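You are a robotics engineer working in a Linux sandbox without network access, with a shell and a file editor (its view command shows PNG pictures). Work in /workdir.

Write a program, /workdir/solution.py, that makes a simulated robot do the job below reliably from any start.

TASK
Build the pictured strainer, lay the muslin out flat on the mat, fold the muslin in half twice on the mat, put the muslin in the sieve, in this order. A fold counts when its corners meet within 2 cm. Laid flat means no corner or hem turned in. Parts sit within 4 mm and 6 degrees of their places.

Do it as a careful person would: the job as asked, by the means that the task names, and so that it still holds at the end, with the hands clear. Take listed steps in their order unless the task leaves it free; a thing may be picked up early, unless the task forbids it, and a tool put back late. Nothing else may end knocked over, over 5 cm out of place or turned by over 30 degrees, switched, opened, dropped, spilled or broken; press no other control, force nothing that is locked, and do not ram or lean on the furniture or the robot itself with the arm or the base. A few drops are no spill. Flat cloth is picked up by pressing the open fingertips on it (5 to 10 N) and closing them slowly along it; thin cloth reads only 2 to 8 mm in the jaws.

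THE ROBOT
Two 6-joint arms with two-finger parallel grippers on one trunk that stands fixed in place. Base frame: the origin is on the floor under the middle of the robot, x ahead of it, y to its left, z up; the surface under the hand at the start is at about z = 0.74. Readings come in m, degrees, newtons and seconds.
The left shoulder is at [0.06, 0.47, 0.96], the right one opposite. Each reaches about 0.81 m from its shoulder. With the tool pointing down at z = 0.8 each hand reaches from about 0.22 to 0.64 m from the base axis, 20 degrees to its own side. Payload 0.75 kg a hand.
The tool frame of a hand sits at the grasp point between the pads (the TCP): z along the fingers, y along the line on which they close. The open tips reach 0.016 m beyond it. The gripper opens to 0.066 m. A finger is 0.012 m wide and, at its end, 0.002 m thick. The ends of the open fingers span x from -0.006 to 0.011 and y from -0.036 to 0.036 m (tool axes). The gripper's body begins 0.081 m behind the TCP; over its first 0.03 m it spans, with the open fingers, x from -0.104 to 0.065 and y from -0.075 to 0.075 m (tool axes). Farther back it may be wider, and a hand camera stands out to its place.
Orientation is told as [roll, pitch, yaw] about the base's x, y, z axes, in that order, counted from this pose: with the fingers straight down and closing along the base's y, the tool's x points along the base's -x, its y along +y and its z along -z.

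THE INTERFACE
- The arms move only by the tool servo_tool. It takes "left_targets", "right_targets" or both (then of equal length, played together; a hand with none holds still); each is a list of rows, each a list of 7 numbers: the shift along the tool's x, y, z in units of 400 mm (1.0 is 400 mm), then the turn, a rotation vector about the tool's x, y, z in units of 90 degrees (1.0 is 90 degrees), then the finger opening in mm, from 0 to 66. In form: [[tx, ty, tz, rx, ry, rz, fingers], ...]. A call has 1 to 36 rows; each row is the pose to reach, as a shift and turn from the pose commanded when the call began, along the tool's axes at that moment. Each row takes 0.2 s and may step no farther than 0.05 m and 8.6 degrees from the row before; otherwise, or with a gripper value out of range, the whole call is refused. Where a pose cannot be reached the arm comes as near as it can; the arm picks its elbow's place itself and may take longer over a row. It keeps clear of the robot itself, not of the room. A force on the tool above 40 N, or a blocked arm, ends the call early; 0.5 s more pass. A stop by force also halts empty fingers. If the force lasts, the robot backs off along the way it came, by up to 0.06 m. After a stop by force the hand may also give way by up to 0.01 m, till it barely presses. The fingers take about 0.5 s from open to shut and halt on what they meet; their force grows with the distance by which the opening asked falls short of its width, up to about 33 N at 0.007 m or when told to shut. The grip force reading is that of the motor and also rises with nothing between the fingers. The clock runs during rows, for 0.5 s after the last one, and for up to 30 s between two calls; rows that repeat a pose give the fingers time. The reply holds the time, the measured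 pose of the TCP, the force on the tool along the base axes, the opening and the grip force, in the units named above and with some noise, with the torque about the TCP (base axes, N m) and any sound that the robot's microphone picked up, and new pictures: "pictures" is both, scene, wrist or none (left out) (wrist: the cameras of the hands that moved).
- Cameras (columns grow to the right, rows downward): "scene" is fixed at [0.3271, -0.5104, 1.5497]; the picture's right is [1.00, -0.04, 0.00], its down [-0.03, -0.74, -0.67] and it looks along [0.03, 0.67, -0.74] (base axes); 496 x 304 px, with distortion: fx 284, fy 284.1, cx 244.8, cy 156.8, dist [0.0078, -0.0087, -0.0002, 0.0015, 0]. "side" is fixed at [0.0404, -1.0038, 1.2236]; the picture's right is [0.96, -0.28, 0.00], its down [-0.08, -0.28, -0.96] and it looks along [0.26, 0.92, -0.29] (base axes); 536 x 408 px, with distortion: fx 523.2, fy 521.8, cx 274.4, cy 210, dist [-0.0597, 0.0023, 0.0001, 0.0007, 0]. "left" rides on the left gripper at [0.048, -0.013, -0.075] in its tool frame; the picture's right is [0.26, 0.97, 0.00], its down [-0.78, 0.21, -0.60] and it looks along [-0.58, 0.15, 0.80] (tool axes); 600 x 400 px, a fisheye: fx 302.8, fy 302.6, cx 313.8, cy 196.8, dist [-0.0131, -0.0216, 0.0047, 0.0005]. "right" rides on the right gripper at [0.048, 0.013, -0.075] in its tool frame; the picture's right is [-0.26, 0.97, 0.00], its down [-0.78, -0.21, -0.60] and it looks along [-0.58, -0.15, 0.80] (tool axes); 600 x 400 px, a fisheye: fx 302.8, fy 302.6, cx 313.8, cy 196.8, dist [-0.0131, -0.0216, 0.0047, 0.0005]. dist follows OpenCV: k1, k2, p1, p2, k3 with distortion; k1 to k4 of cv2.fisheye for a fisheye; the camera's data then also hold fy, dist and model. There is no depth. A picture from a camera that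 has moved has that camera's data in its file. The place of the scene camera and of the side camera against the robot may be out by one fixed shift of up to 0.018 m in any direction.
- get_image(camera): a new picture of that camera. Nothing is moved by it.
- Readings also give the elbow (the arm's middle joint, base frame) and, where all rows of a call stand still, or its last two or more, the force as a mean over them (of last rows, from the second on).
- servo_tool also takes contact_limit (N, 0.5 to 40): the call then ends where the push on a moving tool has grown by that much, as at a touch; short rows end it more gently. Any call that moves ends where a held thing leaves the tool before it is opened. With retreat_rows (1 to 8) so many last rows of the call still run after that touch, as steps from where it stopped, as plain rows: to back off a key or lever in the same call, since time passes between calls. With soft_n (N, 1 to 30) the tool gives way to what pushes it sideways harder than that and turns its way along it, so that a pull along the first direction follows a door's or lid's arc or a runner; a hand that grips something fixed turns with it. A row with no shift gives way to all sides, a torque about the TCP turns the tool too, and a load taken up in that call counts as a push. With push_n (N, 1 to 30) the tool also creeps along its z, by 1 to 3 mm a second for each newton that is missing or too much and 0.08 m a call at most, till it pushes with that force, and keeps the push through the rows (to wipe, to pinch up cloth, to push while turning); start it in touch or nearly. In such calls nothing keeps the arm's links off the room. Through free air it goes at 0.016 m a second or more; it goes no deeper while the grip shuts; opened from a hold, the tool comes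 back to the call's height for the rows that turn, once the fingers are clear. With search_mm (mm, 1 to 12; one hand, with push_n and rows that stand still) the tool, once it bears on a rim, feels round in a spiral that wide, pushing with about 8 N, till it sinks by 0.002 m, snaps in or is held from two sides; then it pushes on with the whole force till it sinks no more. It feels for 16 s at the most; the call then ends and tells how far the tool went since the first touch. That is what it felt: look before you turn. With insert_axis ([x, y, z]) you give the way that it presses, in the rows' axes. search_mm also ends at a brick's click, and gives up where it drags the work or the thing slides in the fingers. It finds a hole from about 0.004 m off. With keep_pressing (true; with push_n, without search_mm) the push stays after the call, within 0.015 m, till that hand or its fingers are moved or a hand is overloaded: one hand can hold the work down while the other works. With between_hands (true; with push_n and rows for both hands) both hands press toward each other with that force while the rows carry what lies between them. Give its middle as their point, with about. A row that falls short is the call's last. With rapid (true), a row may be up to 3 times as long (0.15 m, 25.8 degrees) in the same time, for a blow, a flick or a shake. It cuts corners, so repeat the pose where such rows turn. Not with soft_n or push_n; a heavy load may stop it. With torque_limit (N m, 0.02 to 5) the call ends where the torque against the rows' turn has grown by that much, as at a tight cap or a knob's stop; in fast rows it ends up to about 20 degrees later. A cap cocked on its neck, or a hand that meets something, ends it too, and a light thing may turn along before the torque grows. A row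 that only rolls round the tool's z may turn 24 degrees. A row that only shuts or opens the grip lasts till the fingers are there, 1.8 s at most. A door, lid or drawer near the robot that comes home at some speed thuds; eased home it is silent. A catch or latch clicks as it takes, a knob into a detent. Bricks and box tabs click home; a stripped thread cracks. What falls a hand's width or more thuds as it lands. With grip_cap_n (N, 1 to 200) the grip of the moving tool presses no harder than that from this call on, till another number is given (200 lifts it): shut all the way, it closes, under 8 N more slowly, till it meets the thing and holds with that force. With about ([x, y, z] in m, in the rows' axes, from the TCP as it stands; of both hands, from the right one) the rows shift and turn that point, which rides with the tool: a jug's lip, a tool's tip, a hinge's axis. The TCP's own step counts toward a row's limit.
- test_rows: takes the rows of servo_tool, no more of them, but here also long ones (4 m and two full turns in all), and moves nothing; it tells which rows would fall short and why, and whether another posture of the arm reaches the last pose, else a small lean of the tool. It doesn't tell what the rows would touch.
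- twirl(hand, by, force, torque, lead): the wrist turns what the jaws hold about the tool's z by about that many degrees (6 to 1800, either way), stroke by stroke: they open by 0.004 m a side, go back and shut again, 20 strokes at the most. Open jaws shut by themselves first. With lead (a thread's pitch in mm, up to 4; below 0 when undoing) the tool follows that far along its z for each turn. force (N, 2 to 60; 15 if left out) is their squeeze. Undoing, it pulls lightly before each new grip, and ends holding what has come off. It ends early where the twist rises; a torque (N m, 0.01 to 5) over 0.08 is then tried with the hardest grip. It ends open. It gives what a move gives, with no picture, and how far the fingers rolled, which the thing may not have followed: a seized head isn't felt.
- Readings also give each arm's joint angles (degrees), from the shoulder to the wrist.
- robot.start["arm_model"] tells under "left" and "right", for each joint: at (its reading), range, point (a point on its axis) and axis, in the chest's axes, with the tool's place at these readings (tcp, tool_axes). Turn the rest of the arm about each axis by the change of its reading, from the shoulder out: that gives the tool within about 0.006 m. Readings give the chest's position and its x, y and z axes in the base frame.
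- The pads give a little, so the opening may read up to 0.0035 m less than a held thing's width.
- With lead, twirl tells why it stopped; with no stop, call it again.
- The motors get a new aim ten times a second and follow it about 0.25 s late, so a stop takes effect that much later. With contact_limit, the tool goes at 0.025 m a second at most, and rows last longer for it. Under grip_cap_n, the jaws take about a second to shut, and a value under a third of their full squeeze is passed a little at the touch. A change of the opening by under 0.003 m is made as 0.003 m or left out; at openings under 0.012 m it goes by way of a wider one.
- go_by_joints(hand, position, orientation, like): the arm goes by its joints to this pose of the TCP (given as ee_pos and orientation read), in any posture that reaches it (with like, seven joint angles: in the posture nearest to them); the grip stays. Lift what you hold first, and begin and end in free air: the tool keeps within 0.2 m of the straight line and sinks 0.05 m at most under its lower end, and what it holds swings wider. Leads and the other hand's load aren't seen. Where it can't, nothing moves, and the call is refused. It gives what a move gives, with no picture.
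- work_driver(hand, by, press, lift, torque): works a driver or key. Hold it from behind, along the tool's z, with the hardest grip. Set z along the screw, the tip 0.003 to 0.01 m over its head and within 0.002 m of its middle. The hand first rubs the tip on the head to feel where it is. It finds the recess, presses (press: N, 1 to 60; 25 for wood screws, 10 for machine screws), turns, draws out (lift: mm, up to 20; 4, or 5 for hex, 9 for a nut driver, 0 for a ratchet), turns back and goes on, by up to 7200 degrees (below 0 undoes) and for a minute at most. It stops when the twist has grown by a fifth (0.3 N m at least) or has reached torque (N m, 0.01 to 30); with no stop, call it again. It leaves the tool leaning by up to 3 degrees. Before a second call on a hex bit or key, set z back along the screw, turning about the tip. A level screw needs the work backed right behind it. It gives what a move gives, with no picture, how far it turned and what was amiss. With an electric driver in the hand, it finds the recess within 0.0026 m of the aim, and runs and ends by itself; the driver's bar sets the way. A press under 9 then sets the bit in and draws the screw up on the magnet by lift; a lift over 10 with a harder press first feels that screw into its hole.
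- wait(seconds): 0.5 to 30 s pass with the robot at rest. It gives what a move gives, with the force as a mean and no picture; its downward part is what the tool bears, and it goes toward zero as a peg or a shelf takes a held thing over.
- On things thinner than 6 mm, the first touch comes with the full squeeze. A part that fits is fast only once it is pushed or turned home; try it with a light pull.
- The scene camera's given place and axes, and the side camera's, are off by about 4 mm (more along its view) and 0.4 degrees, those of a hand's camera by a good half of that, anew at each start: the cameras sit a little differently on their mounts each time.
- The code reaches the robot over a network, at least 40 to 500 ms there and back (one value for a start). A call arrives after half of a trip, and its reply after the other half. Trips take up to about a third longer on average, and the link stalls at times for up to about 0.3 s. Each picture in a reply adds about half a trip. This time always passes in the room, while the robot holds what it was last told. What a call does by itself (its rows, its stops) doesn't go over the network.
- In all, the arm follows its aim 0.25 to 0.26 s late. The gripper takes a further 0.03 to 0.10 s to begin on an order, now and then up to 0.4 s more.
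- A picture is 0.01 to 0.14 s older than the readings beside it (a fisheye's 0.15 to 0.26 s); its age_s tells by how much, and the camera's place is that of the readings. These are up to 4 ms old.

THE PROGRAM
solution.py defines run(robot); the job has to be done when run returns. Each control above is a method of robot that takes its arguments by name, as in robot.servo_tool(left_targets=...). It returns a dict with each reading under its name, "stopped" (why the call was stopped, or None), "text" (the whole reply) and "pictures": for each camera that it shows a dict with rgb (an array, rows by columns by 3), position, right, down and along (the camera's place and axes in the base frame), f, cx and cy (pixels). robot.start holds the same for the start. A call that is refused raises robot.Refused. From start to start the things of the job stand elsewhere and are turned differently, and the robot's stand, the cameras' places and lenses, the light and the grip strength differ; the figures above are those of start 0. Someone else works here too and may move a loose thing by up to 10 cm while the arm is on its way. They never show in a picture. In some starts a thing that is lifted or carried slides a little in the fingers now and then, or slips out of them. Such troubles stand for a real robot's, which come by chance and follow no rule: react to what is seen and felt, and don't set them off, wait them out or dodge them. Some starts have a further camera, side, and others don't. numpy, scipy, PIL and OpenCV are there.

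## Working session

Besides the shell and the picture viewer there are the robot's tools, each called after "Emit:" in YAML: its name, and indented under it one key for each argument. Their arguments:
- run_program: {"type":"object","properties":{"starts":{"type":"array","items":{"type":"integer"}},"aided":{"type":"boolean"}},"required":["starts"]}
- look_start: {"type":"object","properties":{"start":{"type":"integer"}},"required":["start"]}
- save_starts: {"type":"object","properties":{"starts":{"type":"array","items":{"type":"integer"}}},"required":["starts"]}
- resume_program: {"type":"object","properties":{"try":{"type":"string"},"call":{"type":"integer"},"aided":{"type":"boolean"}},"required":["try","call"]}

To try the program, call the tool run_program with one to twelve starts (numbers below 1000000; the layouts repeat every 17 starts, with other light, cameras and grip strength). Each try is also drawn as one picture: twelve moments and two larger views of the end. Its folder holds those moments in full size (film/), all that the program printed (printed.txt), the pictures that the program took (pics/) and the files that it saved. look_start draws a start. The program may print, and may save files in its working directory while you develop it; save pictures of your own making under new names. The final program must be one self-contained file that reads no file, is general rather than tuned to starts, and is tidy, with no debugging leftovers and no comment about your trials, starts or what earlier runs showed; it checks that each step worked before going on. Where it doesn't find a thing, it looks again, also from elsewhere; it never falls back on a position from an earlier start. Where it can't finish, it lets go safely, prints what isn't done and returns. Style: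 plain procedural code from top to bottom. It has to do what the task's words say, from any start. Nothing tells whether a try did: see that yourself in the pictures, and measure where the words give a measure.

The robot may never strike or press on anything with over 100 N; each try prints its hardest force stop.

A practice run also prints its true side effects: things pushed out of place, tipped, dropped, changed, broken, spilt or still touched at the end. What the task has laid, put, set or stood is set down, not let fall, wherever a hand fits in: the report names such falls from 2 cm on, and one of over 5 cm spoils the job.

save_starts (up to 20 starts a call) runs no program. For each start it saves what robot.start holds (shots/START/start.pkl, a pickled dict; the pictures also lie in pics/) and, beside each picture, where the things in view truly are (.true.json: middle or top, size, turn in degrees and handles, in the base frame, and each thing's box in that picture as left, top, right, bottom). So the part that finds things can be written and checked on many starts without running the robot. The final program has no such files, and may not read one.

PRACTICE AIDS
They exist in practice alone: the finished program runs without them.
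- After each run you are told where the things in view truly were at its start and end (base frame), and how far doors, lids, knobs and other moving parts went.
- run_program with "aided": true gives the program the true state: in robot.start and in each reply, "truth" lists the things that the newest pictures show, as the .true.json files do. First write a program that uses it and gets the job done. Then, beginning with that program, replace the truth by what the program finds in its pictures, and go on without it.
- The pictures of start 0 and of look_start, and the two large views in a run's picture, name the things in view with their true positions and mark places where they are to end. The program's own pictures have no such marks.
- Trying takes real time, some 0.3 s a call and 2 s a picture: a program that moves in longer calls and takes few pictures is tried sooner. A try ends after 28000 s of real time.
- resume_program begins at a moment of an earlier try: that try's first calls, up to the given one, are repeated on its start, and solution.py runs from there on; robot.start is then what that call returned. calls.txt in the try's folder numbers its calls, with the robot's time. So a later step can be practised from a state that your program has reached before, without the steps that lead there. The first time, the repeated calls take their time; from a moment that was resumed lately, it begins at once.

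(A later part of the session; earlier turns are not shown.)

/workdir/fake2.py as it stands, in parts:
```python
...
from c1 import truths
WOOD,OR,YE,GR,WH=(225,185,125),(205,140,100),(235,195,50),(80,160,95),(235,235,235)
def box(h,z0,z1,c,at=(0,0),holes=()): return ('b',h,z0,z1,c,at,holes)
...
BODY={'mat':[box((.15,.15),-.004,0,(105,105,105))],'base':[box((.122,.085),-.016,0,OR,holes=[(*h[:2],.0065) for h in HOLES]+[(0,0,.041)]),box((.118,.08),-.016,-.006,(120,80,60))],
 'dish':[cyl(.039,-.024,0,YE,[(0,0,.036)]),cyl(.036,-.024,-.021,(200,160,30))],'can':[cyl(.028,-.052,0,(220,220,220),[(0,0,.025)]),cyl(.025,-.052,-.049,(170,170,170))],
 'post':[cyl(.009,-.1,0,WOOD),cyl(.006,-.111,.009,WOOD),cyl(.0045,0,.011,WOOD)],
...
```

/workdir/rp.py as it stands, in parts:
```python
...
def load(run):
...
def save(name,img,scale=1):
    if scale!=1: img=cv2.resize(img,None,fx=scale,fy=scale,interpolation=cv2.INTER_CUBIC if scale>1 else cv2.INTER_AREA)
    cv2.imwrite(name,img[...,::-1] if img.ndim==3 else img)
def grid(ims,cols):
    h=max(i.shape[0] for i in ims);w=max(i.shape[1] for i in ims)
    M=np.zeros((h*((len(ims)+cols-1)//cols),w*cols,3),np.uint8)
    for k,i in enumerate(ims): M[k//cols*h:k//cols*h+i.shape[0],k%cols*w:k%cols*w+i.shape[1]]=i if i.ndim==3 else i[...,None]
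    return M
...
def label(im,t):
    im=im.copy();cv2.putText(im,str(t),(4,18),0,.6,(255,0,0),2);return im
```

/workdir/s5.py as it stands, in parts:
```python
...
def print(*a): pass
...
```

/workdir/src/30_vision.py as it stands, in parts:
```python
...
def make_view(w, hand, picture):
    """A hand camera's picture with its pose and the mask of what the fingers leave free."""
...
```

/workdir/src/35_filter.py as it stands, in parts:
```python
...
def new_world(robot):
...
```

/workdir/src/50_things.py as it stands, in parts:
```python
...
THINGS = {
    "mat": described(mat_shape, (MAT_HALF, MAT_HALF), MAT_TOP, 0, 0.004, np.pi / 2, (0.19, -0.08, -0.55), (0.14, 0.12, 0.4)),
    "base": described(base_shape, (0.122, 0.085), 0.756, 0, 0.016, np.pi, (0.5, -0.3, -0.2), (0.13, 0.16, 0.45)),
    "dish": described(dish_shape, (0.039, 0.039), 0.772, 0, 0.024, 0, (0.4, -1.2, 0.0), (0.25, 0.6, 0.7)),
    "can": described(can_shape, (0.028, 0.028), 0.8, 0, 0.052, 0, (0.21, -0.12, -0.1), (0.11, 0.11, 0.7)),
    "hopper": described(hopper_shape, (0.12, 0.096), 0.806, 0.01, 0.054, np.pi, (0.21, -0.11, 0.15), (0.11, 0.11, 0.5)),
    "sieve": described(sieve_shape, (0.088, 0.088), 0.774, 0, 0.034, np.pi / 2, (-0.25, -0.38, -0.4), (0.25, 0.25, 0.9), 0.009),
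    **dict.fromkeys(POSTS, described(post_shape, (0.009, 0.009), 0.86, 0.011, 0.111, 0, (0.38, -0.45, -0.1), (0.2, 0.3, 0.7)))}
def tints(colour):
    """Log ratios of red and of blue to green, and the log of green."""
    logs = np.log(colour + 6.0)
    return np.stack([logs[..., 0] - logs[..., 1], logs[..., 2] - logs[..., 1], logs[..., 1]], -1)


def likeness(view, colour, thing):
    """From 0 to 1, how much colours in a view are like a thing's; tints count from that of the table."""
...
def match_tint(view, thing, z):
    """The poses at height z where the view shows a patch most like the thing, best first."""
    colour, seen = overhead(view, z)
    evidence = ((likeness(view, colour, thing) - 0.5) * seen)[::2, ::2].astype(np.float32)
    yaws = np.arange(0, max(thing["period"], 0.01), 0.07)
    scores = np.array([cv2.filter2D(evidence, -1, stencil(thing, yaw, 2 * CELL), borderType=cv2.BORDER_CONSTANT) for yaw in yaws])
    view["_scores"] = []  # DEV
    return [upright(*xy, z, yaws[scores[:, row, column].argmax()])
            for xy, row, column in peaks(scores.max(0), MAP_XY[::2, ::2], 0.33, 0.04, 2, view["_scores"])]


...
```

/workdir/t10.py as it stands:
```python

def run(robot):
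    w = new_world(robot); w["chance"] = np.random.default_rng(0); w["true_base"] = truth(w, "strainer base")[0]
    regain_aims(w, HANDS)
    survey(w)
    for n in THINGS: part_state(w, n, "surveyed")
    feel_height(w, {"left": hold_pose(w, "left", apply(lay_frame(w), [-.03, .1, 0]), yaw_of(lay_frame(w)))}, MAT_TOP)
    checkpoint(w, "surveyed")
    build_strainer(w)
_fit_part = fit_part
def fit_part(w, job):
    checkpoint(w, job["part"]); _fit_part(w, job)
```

```bash
cd /workdir && cat rp.py c1.py | head -80 && cat > q6.py <<'EOF'
from rp import *
import json
class R: pass
out=[]
for k in range(37):
    r=R();r.start=pickle.load(open(f'shots/{k}/start.pkl','rb'));w=new_world(r)
    for h in ['left']:
        v=make_view(w,h,r.start['pictures'][h]);f=glob.glob(f'shots/{k}/pics/*{h}.true.json')
        if not f: continue
        likeness(v,v['smooth'][:2,:2],THINGS['mat']);t=tints(v['smooth'])-v['table']
        for th in json.load(open(f[0]))['things']:
            if th['name']!='sieve' or 'box' not in th or 'centre' not in th: continue
            a,b,c,d=[max(int(x),0) for x in th['box']];m=np.zeros((400,600),bool);m[b:d,a:c]=1;m&=v['free']>0
            m&=(t[...,0]<.0)&(t[...,1]<-.22)
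            if m.sum()>300: out.append(np.r_[np.median(t[m],0),m.sum()])
a=np.array(out);print(len(a));print(np.percentile(a,[0,10,50,90,100],axis=0).round(2))
EOF
python3 q6.py
```

```text
"""load the library and logged runs offline"""
import glob, pickle, os, sys
exec(''.join(open(f).read() for f in sorted(glob.glob('/workdir/src/[1-8]*.py'))))
np.set_printoptions(precision=4,suppress=True,linewidth=190)
def load(run):
    if not os.path.isdir(run): run=glob.glob(f'/workdir/runs/{run}*')[0]
    s,L=pickle.load(open(run+'/log.pkl','rb'))
    files={c:sorted(glob.glob(f'{run}/pics/*_{c}.png')) for c in('left','right','scene','side')}
    need={c:sum(c in r.get('pictures',{}) for r in [s]+[l[2] for l in L]) for c in files}
    files={c:f[len(f)-need[c]:] for c,f in files.items()}
    for r in [s]+[l[2] for l in L]:
        for c,p in r.get('pictures',{}).items():
            p['file']=files[c].pop(0);p['rgb']=cv2.imread(p['file'])[...,::-1].copy()
    return s,L
class Replay:
    class Refused(Exception): pass
    class End(BaseException): pass
    def __init__(s,run,upto=None): s.start,s.L=load(run);s.k=0;s.upto=upto or len(s.L)
    def __getattr__(s,name):
        def call(**k):
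            if s.k>=s.upto: raise s.End('end')
            n,kk,r=s.L[s.k]
            if n!=name: raise s.End(f'diverged at {s.k}: {name} vs {n}')
            s.k+=1
            if 'refused' in r: raise s.Refused(r['refused'])
            return r
        return call
def mmdeg(v): return np.r_[v[:3]*1e3,np.degrees(v[3:])].round(2)
def save(name,img,scale=1):
    if scale!=1: img=cv2.resize(img,None,fx=scale,fy=scale,interpolation=cv2.INTER_CUBIC if scale>1 else cv2.INTER_AREA)
    cv2.imwrite(name,img[...,::-1] if img.ndim==3 else img)
def grid(ims,cols):
    h=max(i.shape[0] for i in ims);w=max(i.shape[1] for i in ims)
    M=np.zeros((h*((len(ims)+cols-1)//cols),w*cols,3),np.uint8)
    for k,i in enumerate(ims): M[k//cols*h:k//cols*h+i.shape[0],k%cols*w:k%cols*w+i.shape[1]]=i if i.ndim==3 else i[...,None]
    return M
def draw(view,T,E,im=None,col=(255,0,0),sc=1):
    im=cv2.resize(view['rgb'],None,fx=sc,fy=sc,interpolation=cv2.INTER_CUBIC) if im is None else im
    for u in project(view,apply(T,E[:,:3])): cv2.circle(im,tuple(int(round((v+.5)*sc-.5)) for v in u),1 if sc>1.5 else 0,col,-1)
    return im
def label(im,t):
    im=im.copy();cv2.putText(im,str(t),(4,18),0,.6,(255,0,0),2);return im
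from rp import *
import json
class St:
    def __init__(s,k): s.start=pickle.load(open(f'/workdir/shots/{k}/start.pkl','rb'))
def truths(k):
    T={}
    for f in glob.glob(f'/workdir/shots/{k}/pics/*.true.json'):
        for t in json.load(open(f))['things']:
            if 'centre' in t: T.setdefault(t['name'],[]);T[t['name']]+=[t] if all(t['centre']!=u['centre'] for u in T[t['name']]) else []
    return T
if __name__=='__main__':
  ims=[]
  for k in range(37):
    r=St(k);w=new_world(r);v=make_view(w,'right',r.start['pictures']['right']);T=truths(k)
    def col(p,rr=.015):
        g=np.mgrid[-rr:rr:9j,-rr:rr:9j].transpose(1,2,0);P=np.dstack([g+p[:2],np.full((9,9),p[2])]);uv=pixels(v,P);f=sample(v['free'],uv,0)>0
        return np.median(sample(v['smooth'],uv)[f],0) if f.sum()>20 else np.full(3,np.nan)
    m=col(T['mat'][0]['centre'],.08);c=col([.555,-.253,.765]);t=col([.66,-.1,.74],.05)
    b=lambda c:round(float(np.log(c[2]/c[0])),2)
    print(k,m.round(),c.round(),t.round(),np.percentile(v['rgb'].reshape(-1,3),99.7,axis=0),b(m),b(c),b(t))
    ims.append(label(v['rgb'],k))
  save('v/a.png',grid(ims[:36],6),.5)
21
[[  -0.25   -0.41   -0.4  3612.  ]
 [  -0.24   -0.4    -0.37 3649.  ]
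 [  -0.23   -0.39   -0.22 4436.  ]
 [  -0.2    -0.36   -0.12 5861.  ]
 [  -0.2    -0.34   -0.07 6543.  ]]
```

```bash
cd /workdir && python3 - <<'EOF'
import re
p='src/50_things.py';s=open(p).read()
s=s.replace("(0.5, -0.3, -0.2), (0.13, 0.16, 0.45))","(0.46, -0.3, -0.22), (0.17, 0.16, 0.45))")
s=s.replace("(0.4, -1.2, 0.0), (0.25, 0.6, 0.7))","(0.38, -1.05, 0.0), (0.25, 0.5, 0.7))")
s=s.replace("(-0.25, -0.38, -0.4), (0.25, 0.25, 0.9)","(-0.23, -0.38, -0.3), (0.25, 0.25, 0.9)")
s=s.replace("MAP_XY[::2, ::2], 0.33, 0.04","MAP_XY[::2, ::2], 0.25, 0.04")
open(p,'w').write(s)
p='fake2.py';s=open(p).read()
s=s.replace("WOOD,OR,YE,GR,WH=(225,185,125),(205,140,100),(235,195,50),(80,160,95),(235,235,235)","""def tinted(n):
    t=tints(np.array([140.,178,205]))+THINGS[n]['tint'];return tuple(np.exp(t[2]+np.array([t[0],0,t[1]]))-6)
WOOD,OR,YE,GR,WH=[tinted(n) for n in('post 1','base','dish','sieve','hopper')]""")
s=s.replace("(220,220,220),[(0,0,.025)]","tinted('can'),[(0,0,.025)]")
open(p,'w').write(s)
EOF
cp src_023/63_pinch.py /tmp/63_023.py; diff src_023/63_pinch.py src/63_pinch.py; ./mk t10.py && time python3 fake2.py 0; cat /tmp/fk/0/log.txt | cut -c1-220 | head -150
```

```text
8,9c8,9
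< SCOOP, WIDE_SCOOP, RIDGE = (-0.007, 0.021, 0.021), (-0.009, 0.035, 0.035), (0.006, 0.048, 0.027)
< PINCH_PUSH, HEM_INSET = 7.0, 0.008
---
> SCOOP, WIDE_SCOOP, RIDGE = (-0.007, 0.021, 0.021), (-0.009, 0.028, 0.028), (0.006, 0.048, 0.027)
> PINCH_PUSH, HEM_INSET = 6.0, 0.008
20a21,34
> def closing_pose(grasp, opening):
>     """The tool's pose at this opening (mm). A scoop leans over as it closes, which keeps the outer finger down."""
>     outer, inner, meet = grasp["style"]
>     wide, way = opening_for(grasp), grasp["way"]
>     roll = np.interp(opening, [13.0, wide], [grasp["lean"], min(grasp["lean"], 0.08)])
>     R = rot(np.cross(way, UP) * roll) @ grasp["axes"]
>     outer_tip = grasp["edge"] + (meet + (outer - meet) * opening / wide) * way + UP * 0.002 * np.sin(roll)
>     return at_tip(R, outer_tip + np.sign(R[:, 1] @ way) * R[:, 1] * opening / 2000)
> 
> 
> def with_poses(grasp):
>     return dict(grasp, pose=closing_pose(grasp, opening_for(grasp)), held=closing_pose(grasp, 0.0))
> 
> 
23c37
<     outer, inner, meet = style
---
>     outer, inner, _ = style
26c40
<     tilt = 0.0 if outer > 0 else 0.06 if (on_mat_by(w, edge + outer * way) > 0) == (spot[2] > MAT_TOP) else 0.03
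---
>     level = (on_mat_by(w, edge + outer * way) > 0) == (spot[2] > MAT_TOP)
28,32c42,48
<     for option in (level_pose(w, hand, spot, bearing(way) + flip) for flip in (-np.pi / 2, np.pi / 2)):
<         if option is not None:
<             T = at_tip(rot(np.cross(way, UP) * tilt) @ option[1][:3, :3], tip_of(option[1]))
<             found.append({"cost": option[0], "pose": T, "way": way, "style": style,
<                           "held": shifted(T, (meet - (outer + inner) / 2) * way)})
---
>     for cost, T in filter(None, (level_pose(w, hand, spot, bearing(way) + flip) for flip in (-np.pi / 2, np.pi / 2))):
>         for lean in (0.0,) if outer > 0 else (0.3, 0.22, 0.14, 0.06) if level else (0.03,):
>             grasp = with_poses({"axes": T[:3, :3], "edge": np.r_[edge[:2], tip_of(T)[2] - 0.001], "way": way,
>                                 "style": style, "lean": lean, "cost": cost + (outer < 0) * 3 * (0.3 - lean)})
>             if fits(w, hand, grasp["held"], 0.006) and fits(w, hand, raised(grasp["held"], 0.025), 0.006):
>                 found.append(grasp)
>                 break
60,62c76
<     style = WIDE_SCOOP if outer < 0 else (outer - 0.007, inner + 0.007, meet)
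<     return dict(grasp, style=style, pose=shifted(grasp["pose"], (style[0] + style[1] - outer - inner) / 2 * grasp["way"]),
<                 held=shifted(grasp["held"], (style[2] - meet) * grasp["way"]))
---
>     return with_poses(dict(grasp, style=WIDE_SCOOP if outer < 0 else (outer - 0.007, inner + 0.007, meet)))
78c92
<     goals, grips = {}, {}
---
>     goals, grips, forces = {}, {}, {}
80,81c94
<         wide = opening_for(grasp)
<         grips[hand] = [*np.linspace(wide, 13.0, 6), 0.0, 0.0, 0.0]
---
>         grips[hand] = [*np.linspace(opening_for(grasp), 13.0, 7)[1:], 13.0, 13.0, 0.0, 0.0, 0.0]
83,84c96,98
<         goals[hand] = [raised(between(grasp["pose"], grasp["held"], 1 - grip / wide), sunk) for grip in grips[hand][1:7]]
<     if not move_hands(w, goals, step=0.012, grip=grips, force=PINCH_PUSH):
---
>         goals[hand] = [raised(closing_pose(grasp, grip), sunk) for grip in grips[hand][:8] + [4.0, 0.0]]
>         forces[hand] = PINCH_PUSH * (0.6 * (grasp["lean"] > 0.1) * grasp["way"] - UP)
>     if not move_hands(w, goals, step=0.03, grip={hand: own + [0.0] * 2 for hand, own in grips.items()}, forces=forces):
94,95c108,109
< def pinch(w, grasps):
<     """Take the muslin with these grasps, widening those that come up empty; tell whether all hands hold it."""
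---
> def come_over(w, poses, grips):
>     """Bring these hands down to just above their poses, with the other one out of the way."""
97c111
<         if hand not in grasps:
---
>         if hand not in poses and np.linalg.norm(miss_of(w, hand, park(w, hand))) > 0.03:
99,101c113,120
<     travel(w, {hand: raised(grasp["pose"], 0.09) for hand, grasp in grasps.items()},
<            {hand: [raised(grasp["pose"], 0.014)] for hand, grasp in grasps.items()},
<            grip={hand: [opening_for(grasp)] for hand, grasp in grasps.items()}, learn=True)
---
>     travel(w, {hand: raised(T, 0.08) for hand, T in poses.items()}, {hand: [raised(T, 0.014)] for hand, T in poses.items()},
>            grip=grips, learn=True)
> 
> 
> def pinch(w, grasps):
>     """Take the muslin with these grasps, widening those that come up empty; tell whether all hands hold it."""
>     come_over(w, {hand: grasp["pose"] for hand, grasp in grasps.items()},
>               {hand: [opening_for(grasp)] for hand, grasp in grasps.items()})
132c151
<     for goals, options in (({hand: [T] for hand, T in ends.items()}, {"step": 0.008, "force": force}),
---
>     for goals, options in (({hand: [T] for hand, T in ends.items()}, {"step": 0.008, "forces": dict.fromkeys(ends, -force * UP)}),
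start 0
CLASH call 42 (np.float64(-0.007704416834176369), 'post 1')
^^^
  File "solution.py", line 2090, in fit_part
    checkpoint(w, job["part"]); _fit_part(w, job)
                                ~~~~~~~~~^^^^^^^^
  File "solution.py", line 1327, in fit_part
    grip, turn = choose_grasp(w, job)
                 ~~~~~~~~~~~~^^^^^^^^
  File "solution.py", line 1140, in choose_grasp
    raise GiveUp("no way to grip the " + name)
GiveUp: no way to grip the post 4

wall 57 cpu 69 ~~~~~~~~~~~^^^^^^^^
  File "solution.py", line 1140, in choose_grasp
    raise GiveUp("no way to grip the " + name)
GiveUp: no way to grip the post 4

[  4   8.4] observe base left True 138 1.0 0.3 [0.3333 0.348  0.756  1.5769]
[  4   8.4] observe hopper left True 115 0.98 0.5 [0.3355 0.6642 0.8058 1.5772]
[  4   8.4] observe sieve left True 154 0.95 0.1 [0.5445 0.3673 0.774  1.4391]
[  5  13.1] observe base left True 89 1.0 1.0 [0.3321 0.3478 0.7561 1.5886]
[  5  13.1] observe hopper left True 114 0.69 13.2 [0.3325 0.6627 0.806  1.5828]
[  5  13.1] observe sieve left False 0 0.0 -1 [0.544  0.3677 0.774  1.4473]
[  5  13.1] observe sieve left True 103 0.99 0.2 [0.5442 0.3679 0.774  1.4469]
[  6  16.8] observe base left True 51 0.96 0.2 [0.3335 0.3483 0.756  1.5907]
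[  6  16.8] observe hopper left True 91 0.8 13.3 [0.3322 0.663  0.8059 1.589 ]
[  6  16.8] observe sieve left True 115 0.85 11.1 [0.5451 0.3692 0.774  1.4542]
[  6  16.8] observe mat left False 11 0.26 -1 [0.624 0.432 0.744 1.47 ]
[  7  20.7] observe base left True 28 1.0 0.6 [0.3339 0.3483 0.756  1.5916]
[  7  20.7] observe hopper left False 38 0.45 -1 [0.3321 0.6627 0.8059 1.5899]
[  7  20.7] observe hopper left True 75 0.99 0.3 [0.3322 0.6626 0.8059 1.5894]
[  7  20.7] observe sieve left False 37 0.31 -1 [0.5447 0.3689 0.774  1.4534]
[  7  20.7] observe sieve left True 112 0.97 0.9 [0.5446 0.3688 0.774  1.4526]
[  8  25.4] observe base left True 167 0.98 2.8 [0.3335 0.3481 0.756  1.5917]
[  8  25.4] observe hopper left False 12 0.12 -1 [0.332  0.6625 0.8059 1.5886]
[  8  25.4] observe hopper left True 39 0.98 0.0 [0.332  0.6624 0.8059 1.5885]
[  8  25.4] observe sieve left True 78 0.89 5.8 [0.5442 0.3683 0.774  1.453 ]
[  8  25.4] observe mat left False 1 0.02 -1 [0.609 0.342 0.744 1.4  ]
[  9  28.3] observe base left True 119 0.88 6.2 [0.3334 0.3479 0.756  1.5922]
[  9  28.3] observe hopper left True 34 0.87 0.4 [0.332  0.6625 0.8059 1.5883]
[  9  28.3] observe sieve left False 26 0.29 -1 [0.5443 0.3683 0.774  1.4531]
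[  9  28.3] observe sieve left True 77 0.95 0.6 [0.5441 0.3683 0.774  1.4527]
[  9  28.3] observe mat left True 90 1.0 0.0 [0.4089 0.0089 0.744  0.2789]
[ 10  33.6] observe base left False 52 0.51 -1 [0.3334 0.3479 0.756  1.5923]
[ 10  33.6] observe base left True 89 0.99 0.7 [0.3332 0.348  0.756  1.5918]
[ 10  33.6] observe hopper left False 0 0.0 -1 [0.332  0.6625 0.806  1.588 ]
[ 10  33.6] observe sieve left False 38 0.34 -1 [0.544  0.3682 0.774  1.4525]
[ 10  33.6] observe sieve left True 102 0.97 0.1 [0.544  0.3682 0.774  1.4524]
[ 10  33.6] observe mat left True 88 0.99 0.3 [0.409  0.009  0.7439 0.2793]
[ 10  33.6] locate dish 4 379 [0.591  0.5433 0.7724 0.    ]
[ 10  33.6] locate can 14 173 [0.506  0.5707 0.7999 0.    ]
[ 10  33.6] locate post 1 5 165 [ 0.5752  0.6461  0.8601 -0.    ]
[ 10  33.6] locate post 2 5 161 [0.5165 0.6406 0.86   0.    ]
[ 10  33.6] locate post 3 4 131 [0.5717 0.69   0.8602 0.    ]
[ 10  33.6] locate post 4 3 123 [0.5126 0.6859 0.86   0.    ]
[ 10  33.6]   true mat surveyed in base [340.3  70.1 -14. ] yaw 0.262 tilt 0 believed [340.5  68.7 -14.1] tilt 0.0 base [0.333, 0.348, 0.748] -89.0
[ 10  33.6]   true base surveyed in base [ 0.  0. -8.] yaw 0.0 tilt 0 believed [-0.  0. -8.] tilt 0.0 base [0.333, 0.348, 0.748] -89.0
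[ 10  33.6]   true dish surveyed in base [-190.5  261.4    4. ] yaw 0.07 tilt 0 believed [-189.6  262.     4.4] tilt 0.0 base [0.333, 0.348, 0.748] -89.0
[ 10  33.6]   true can surveyed in base [-219.9  176.9   18. ] yaw 0.07 tilt 0 believed [-219.3  177.5   17.9] tilt 0.0 base [0.333, 0.348, 0.748] -89.0
[ 10  33.6]   true hopper surveyed in base [-314.     4.5   28. ] yaw 0.0 tilt 0 believed [-314.5    5.4   28. ] tilt 0.0 base [0.333, 0.348, 0.748] -89.0
[ 10  33.6]   true sieve surveyed in base [-16.3 211.3   1. ] yaw -0.14 tilt 0 believed [-15.8 211.2   1. ] tilt 0.0 base [0.333, 0.348, 0.748] -89.0
[ 10  33.6]   true post 1 surveyed in base [-294.7  247.2   54. ] yaw 0.07 tilt 0 believed [-293.8  248.1   54.1] tilt 0.0 base [0.333, 0.348, 0.748] -89.0
[ 10  33.6]   true post 2 surveyed in base [-290.8  188.1   54. ] yaw 0.07 tilt 0 believed [-290.2  189.    54. ] tilt 0.0 base [0.333, 0.348, 0.748] -89.0
[ 10  33.6]   true post 3 surveyed in base [-339.8  244.    54. ] yaw 0.07 tilt 0 believed [-339.   245.    54.2] tilt 0.0 base [0.333, 0.348, 0.748] -89.0
[ 10  33.6]   true post 4 surveyed in base [-335.8  184.9   54. ] yaw 0.07 tilt 0 believed [-335.5  186.    54. ] tilt 0.0 base [0.333, 0.348, 0.748] -89.0
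[ 12  41.4] down ('left', np.float64(0.0), np.int64(0))
[ 13  43.1] down ('left', np.float64(0.0), np.int64(0))
[ 14  44.8] down ('left', np.float64(1.6), np.int64(0))
[ 15  46.7] down ('left', np.float64(5.6), np.int64(0))
[ 16  47.8] touch left -0.493 1.2747
[ 17  49.9] checkpoint surveyed
[ 17  49.9] checkpoint dish
[ 17  49.9] PART dish -91.0 [  0.  -0. -30.] [-0.017  -0.0335  0.002 ]
[ 18  54.0] observe dish left True 71 1.0 1.0 [ 0.5914  0.5415  0.7721 -0.    ]
[ 19  56.3] at grasp [ 0.     -0.      0.0001] [0 0 0]
[ 20  57.4] gripped 0.002 0
[ 22  64.0]   true dish over in base [ 0.1 -0.  71.8] yaw 0.07 tilt 0 believed [ 0.   0.  71.9] tilt 0.0 base [0.333, 0.348, 0.748] -89.0
[ 22  64.0] in hand dish 45 1.0 [0. 0. 0. 0. 0. 0.] [-0.  -0.   0.2  0.   0.1  0. ] 0.002
[ 22  64.0] observe base left True 76 1.0 1.2 [0.3328 0.3472 0.756  1.5862]
[ 22  64.0]   true dish measured in base [ 0.1 -0.  71.8] yaw 0.07 tilt 0 believed [ 0.  -0.  71.7] tilt 0.1 base [0.333, 0.348, 0.748] -89.0
[ 23  66.3] in hand dish 45 1.0 [0. 0. 0. 0. 0. 0.] [-0.  0.  0. -0. -0.  0.] 0.002
[ 23  66.3] observe base left True 71 0.99 0.1 [0.3328 0.3472 0.756  1.5854]
[ 23  66.3]   true dish near in base [ 0.   0.  21.1] yaw 0.066 tilt 0 believed [-0. -0. 21.] tilt 0.0 base [0.333, 0.348, 0.748] -89.0
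[ 24  68.0] at entry [ 0.0005 -0.0003  0.001 ] [0 0 0]
[ 25  70.1] lowered 2 [-0.0012  0.0007  1.9991] [0 0 0]
[ 26  72.0] lowered -3 [-0.0023  0.0014 -0.1146] [0 0 0]
[ 29  77.9] observe base left True 135 1.0 0.0 [0.3327 0.3472 0.756  1.5855]
[ 29  77.9] observe dish left True 80 0.99 0.0 [ 0.3327  0.3472  0.7739 -0.0035]
[ 29  77.9] off seat dish [-0.0071 -0.0091 -0.1198] -91.042
[ 29  77.9]   true dish set in base [0. 0. 6.] yaw 0.066 tilt 0 believed [0.  0.  5.9] tilt 0.0 base [0.333, 0.348, 0.748] -89.0
[ 29  77.9] checkpoint can
[ 29  77.9] PART can -91.0 [  0.  -0. -60.] [-0.0219 -0.015  -0.003 ]
[ 30  81.0] observe can left True 59 1.0 0.0 [ 0.5064  0.5697  0.7999 -0.    ]
[ 31  83.3] at grasp [0.0028 0.0006 0.007 ] [0 0 0]
[ 32  84.4] gripped 0.002 0
[ 34  90.6]   true can over in base [ -0.1  -0.1 102. ] yaw 0.07 tilt 0 believed [  0.   0. 102.] tilt 0.0 base [0.333, 0.348, 0.748] -89.0
[ 34  90.6] in hand can 36 1.0 [0. 0. 0. 0. 0. 0.] [-0.   0.   0.  -0.1  0.1  0. ] 0.002
[ 34  90.6] observe base left True 83 0.99 0.0 [0.3328 0.3472 0.756  1.5854]
[ 34  90.6]   true can measured in base [ -0.1  -0.1 102. ] yaw 0.07 tilt 0 believed [ -0.1  -0.  102. ] tilt 0.1 base [0.333, 0.348, 0.748] -89.0
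[ 35  93.1] in hand can 35 0.97 [0. 0. 0. 0. 0. 0.] [ 0.  -0.  -0.1  0.  -0.  -0. ] 0.002
[ 35  93.1] observe base left True 67 1.0 0.0 [0.3328 0.3472 0.756  1.5851]
[ 35  93.1]   true can near in base [-0.  -0.1 32.1] yaw 0.07 tilt 0 believed [-0.  -0.1 32.1] tilt 0.1 base [0.333, 0.348, 0.748] -89.0
[ 36  95.0] at entry [-0.0023  0.0011 -0.0021] [0 0 0]
[ 37  96.9] lowered -1 [-0.0033  0.0018 -0.0277] [0 0 0]
[ 38  98.6] lowered -3 [-0.0029  0.0015 -0.0279] [0 0 0]
[ 41 104.5] observe base left True 133 0.99 0.0 [0.3327 0.3472 0.756  1.5853]
[ 41 104.5] observe can left True 80 1.0 0.0 [ 0.3328  0.3472  0.8048 -0.0004]
[ 41 104.5] off seat can [-0.0296 -0.0142 -0.1874] -90.856
[ 41 104.5]   true can set in base [ 0.  0. 23.] yaw 0.07 tilt 0 believed [ 0.   0.  22.8] tilt 0.0 base [0.333, 0.348, 0.748] -89.0
[ 41 104.5] checkpoint post 4
[ 41 104.5] PART post 4 -91.0 [ 0. -0. 60.] [ 0.0015  0.0026 -0.011 ]
[ 42 109.8] observe post 4 left True 84 0.85 0.1 [0.5127 0.6858 0.8602 0.    ]
[ 43 112.5] at grasp [0.0051 0.0025 0.0228] [0 0 0]
[ 44 113.6] gripped 0.017 0
[ 46 121.6]   true post 4 over in base [106.1 -60.  191.8] yaw 0.07 tilt 0 believed [106.  -60.  192.1] tilt 0.0 base [0.333, 0.348, 0.748] -89.0
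[ 46 121.6] in hand post 4 54 1.0 [0. 0. 0. 0. 0. 0.] [ 0.   0.   0.2  0.  -0.   0. ] 0.017
[ 46 121.6] observe base left True 95 1.0 0.0 [0.3327 0.3472 0.756  1.5855]
[ 46 121.6]   true post 4 measured in base [106.1 -60.  191.8] yaw 0.07 tilt 0 believed [106.  -60.  191.9] tilt 0.0 base [0.333, 0.348, 0.748] -89.0
[ 47 124.9] in hand post 4 54 0.98 [0. 0. 0. 0. 0. 0.] [ 0.  -0.  -0.1 -0.  -0.1 -0. ] 0.017
[ 47 124.9] observe base left True 68 1.0 0.0 [0.3327 0.3472 0.756  1.5856]
[ 47 124.9]   true post 4 near in base [106.1 -60.   69.9] yaw 0.07 tilt 0 believed [106.  -60.   70.1] tilt 0.1 base [0.333, 0.348, 0.748] -89.0
[ 48 126.8] at entry [-0.0017  0.002  -0.0017] [0 0 0]
[ 49 129.1] lowered 4 [-0.0021  0.0022  4.4966] [0 0 0]
[ 50 131.2] lowered -3 [-0.0031  0.0033  0.1474] [0 0 0]
[ 53 137.1] observe base left True 139 1.0 0.0 [0.3327 0.3472 0.756  1.5855]
[ 53 137.1] observe post 4 left False 3 0.03 -1 [0.2743 0.2404 0.8561 0.0003]
[ 54 140.8] observe base left True 137 1.0 0.1 [0.3327 0.3472 0.7559 1.5852]
[ 54 140.8] observe post 4 left False 3 0.03 -1 [0.2743 0.2404 0.8561 0.0003]
[ 56 146.8] locate post 4 2 0 [0.     0.     0.8561 0.    ]
[ 57 152.7] locate post 4 2 0 [0.     0.     0.8561 0.    ]
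[ 58 156.6] locate post 4 2 0 [0.     0.     0.8561 0.    ]
[ 59 161.3] locate post 4 2 0 [0.     0.     0.8561 0.    ]
[ 60 164.8] locate post 4 2 0 [0.     0.     0.8561 0.    ]
[ 61 168.7] locate post 4 4 0 [0.     0.     0.8561 0.    ]
[ 62 173.4] locate post 4 4 148 [ 0.5768  0.6467  0.8565 -0.    ]
Traceback (most recent call last):
  File "solution.py", line 2117, in run
    try: _run(_Rec(robot))
         ~~~~^^^^^^^^^^^^^
  File "solution.py", line 2087, in run
    build_strainer(w)
    ~~~~~~~~~~~~~~^^^
  File "solution.py", line 1348, in build_strainer
    fit_part(w, {"part": name, "on": "base", "at": hole + UP * 0.1, "depth": 0.011})
    ~~~~~~~~^^^^^^^^^^^^^^^^^^^^^^^^^^^^^^^^^^^^^^^^^^^^^^^^^^^^^^^^^^^^^^^^^^^^^^^^
  File "solution.py", line 2090, in fit_part
    checkpoint(w, job["part"]); _fit_part(w, job)
                                ~~~~~~~~~^^^^^^^^
  File "solution.py", line 1327, in fit_part
    grip, turn = choose_grasp(w, job)
                 ~~~~~~~~~~~~^^^^^^^^
  File "solution.py", line 1140, in choose_grasp
    raise GiveUp("no way to grip the " + name)
GiveUp: no way to grip the post 4

real	0m56.779s
user	1m8.180s
sys	0m1.334s
```

```bash
cd /workdir && python3 -c "
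from rp import *
ims=[label(cv2.imread('/tmp/fk/0/p%03d.png'%k)[...,::-1],k) for k in (41,45,46,52,53,55)]
save('v/a.png',grid(ims,3))"
```

```text
(no output)
```

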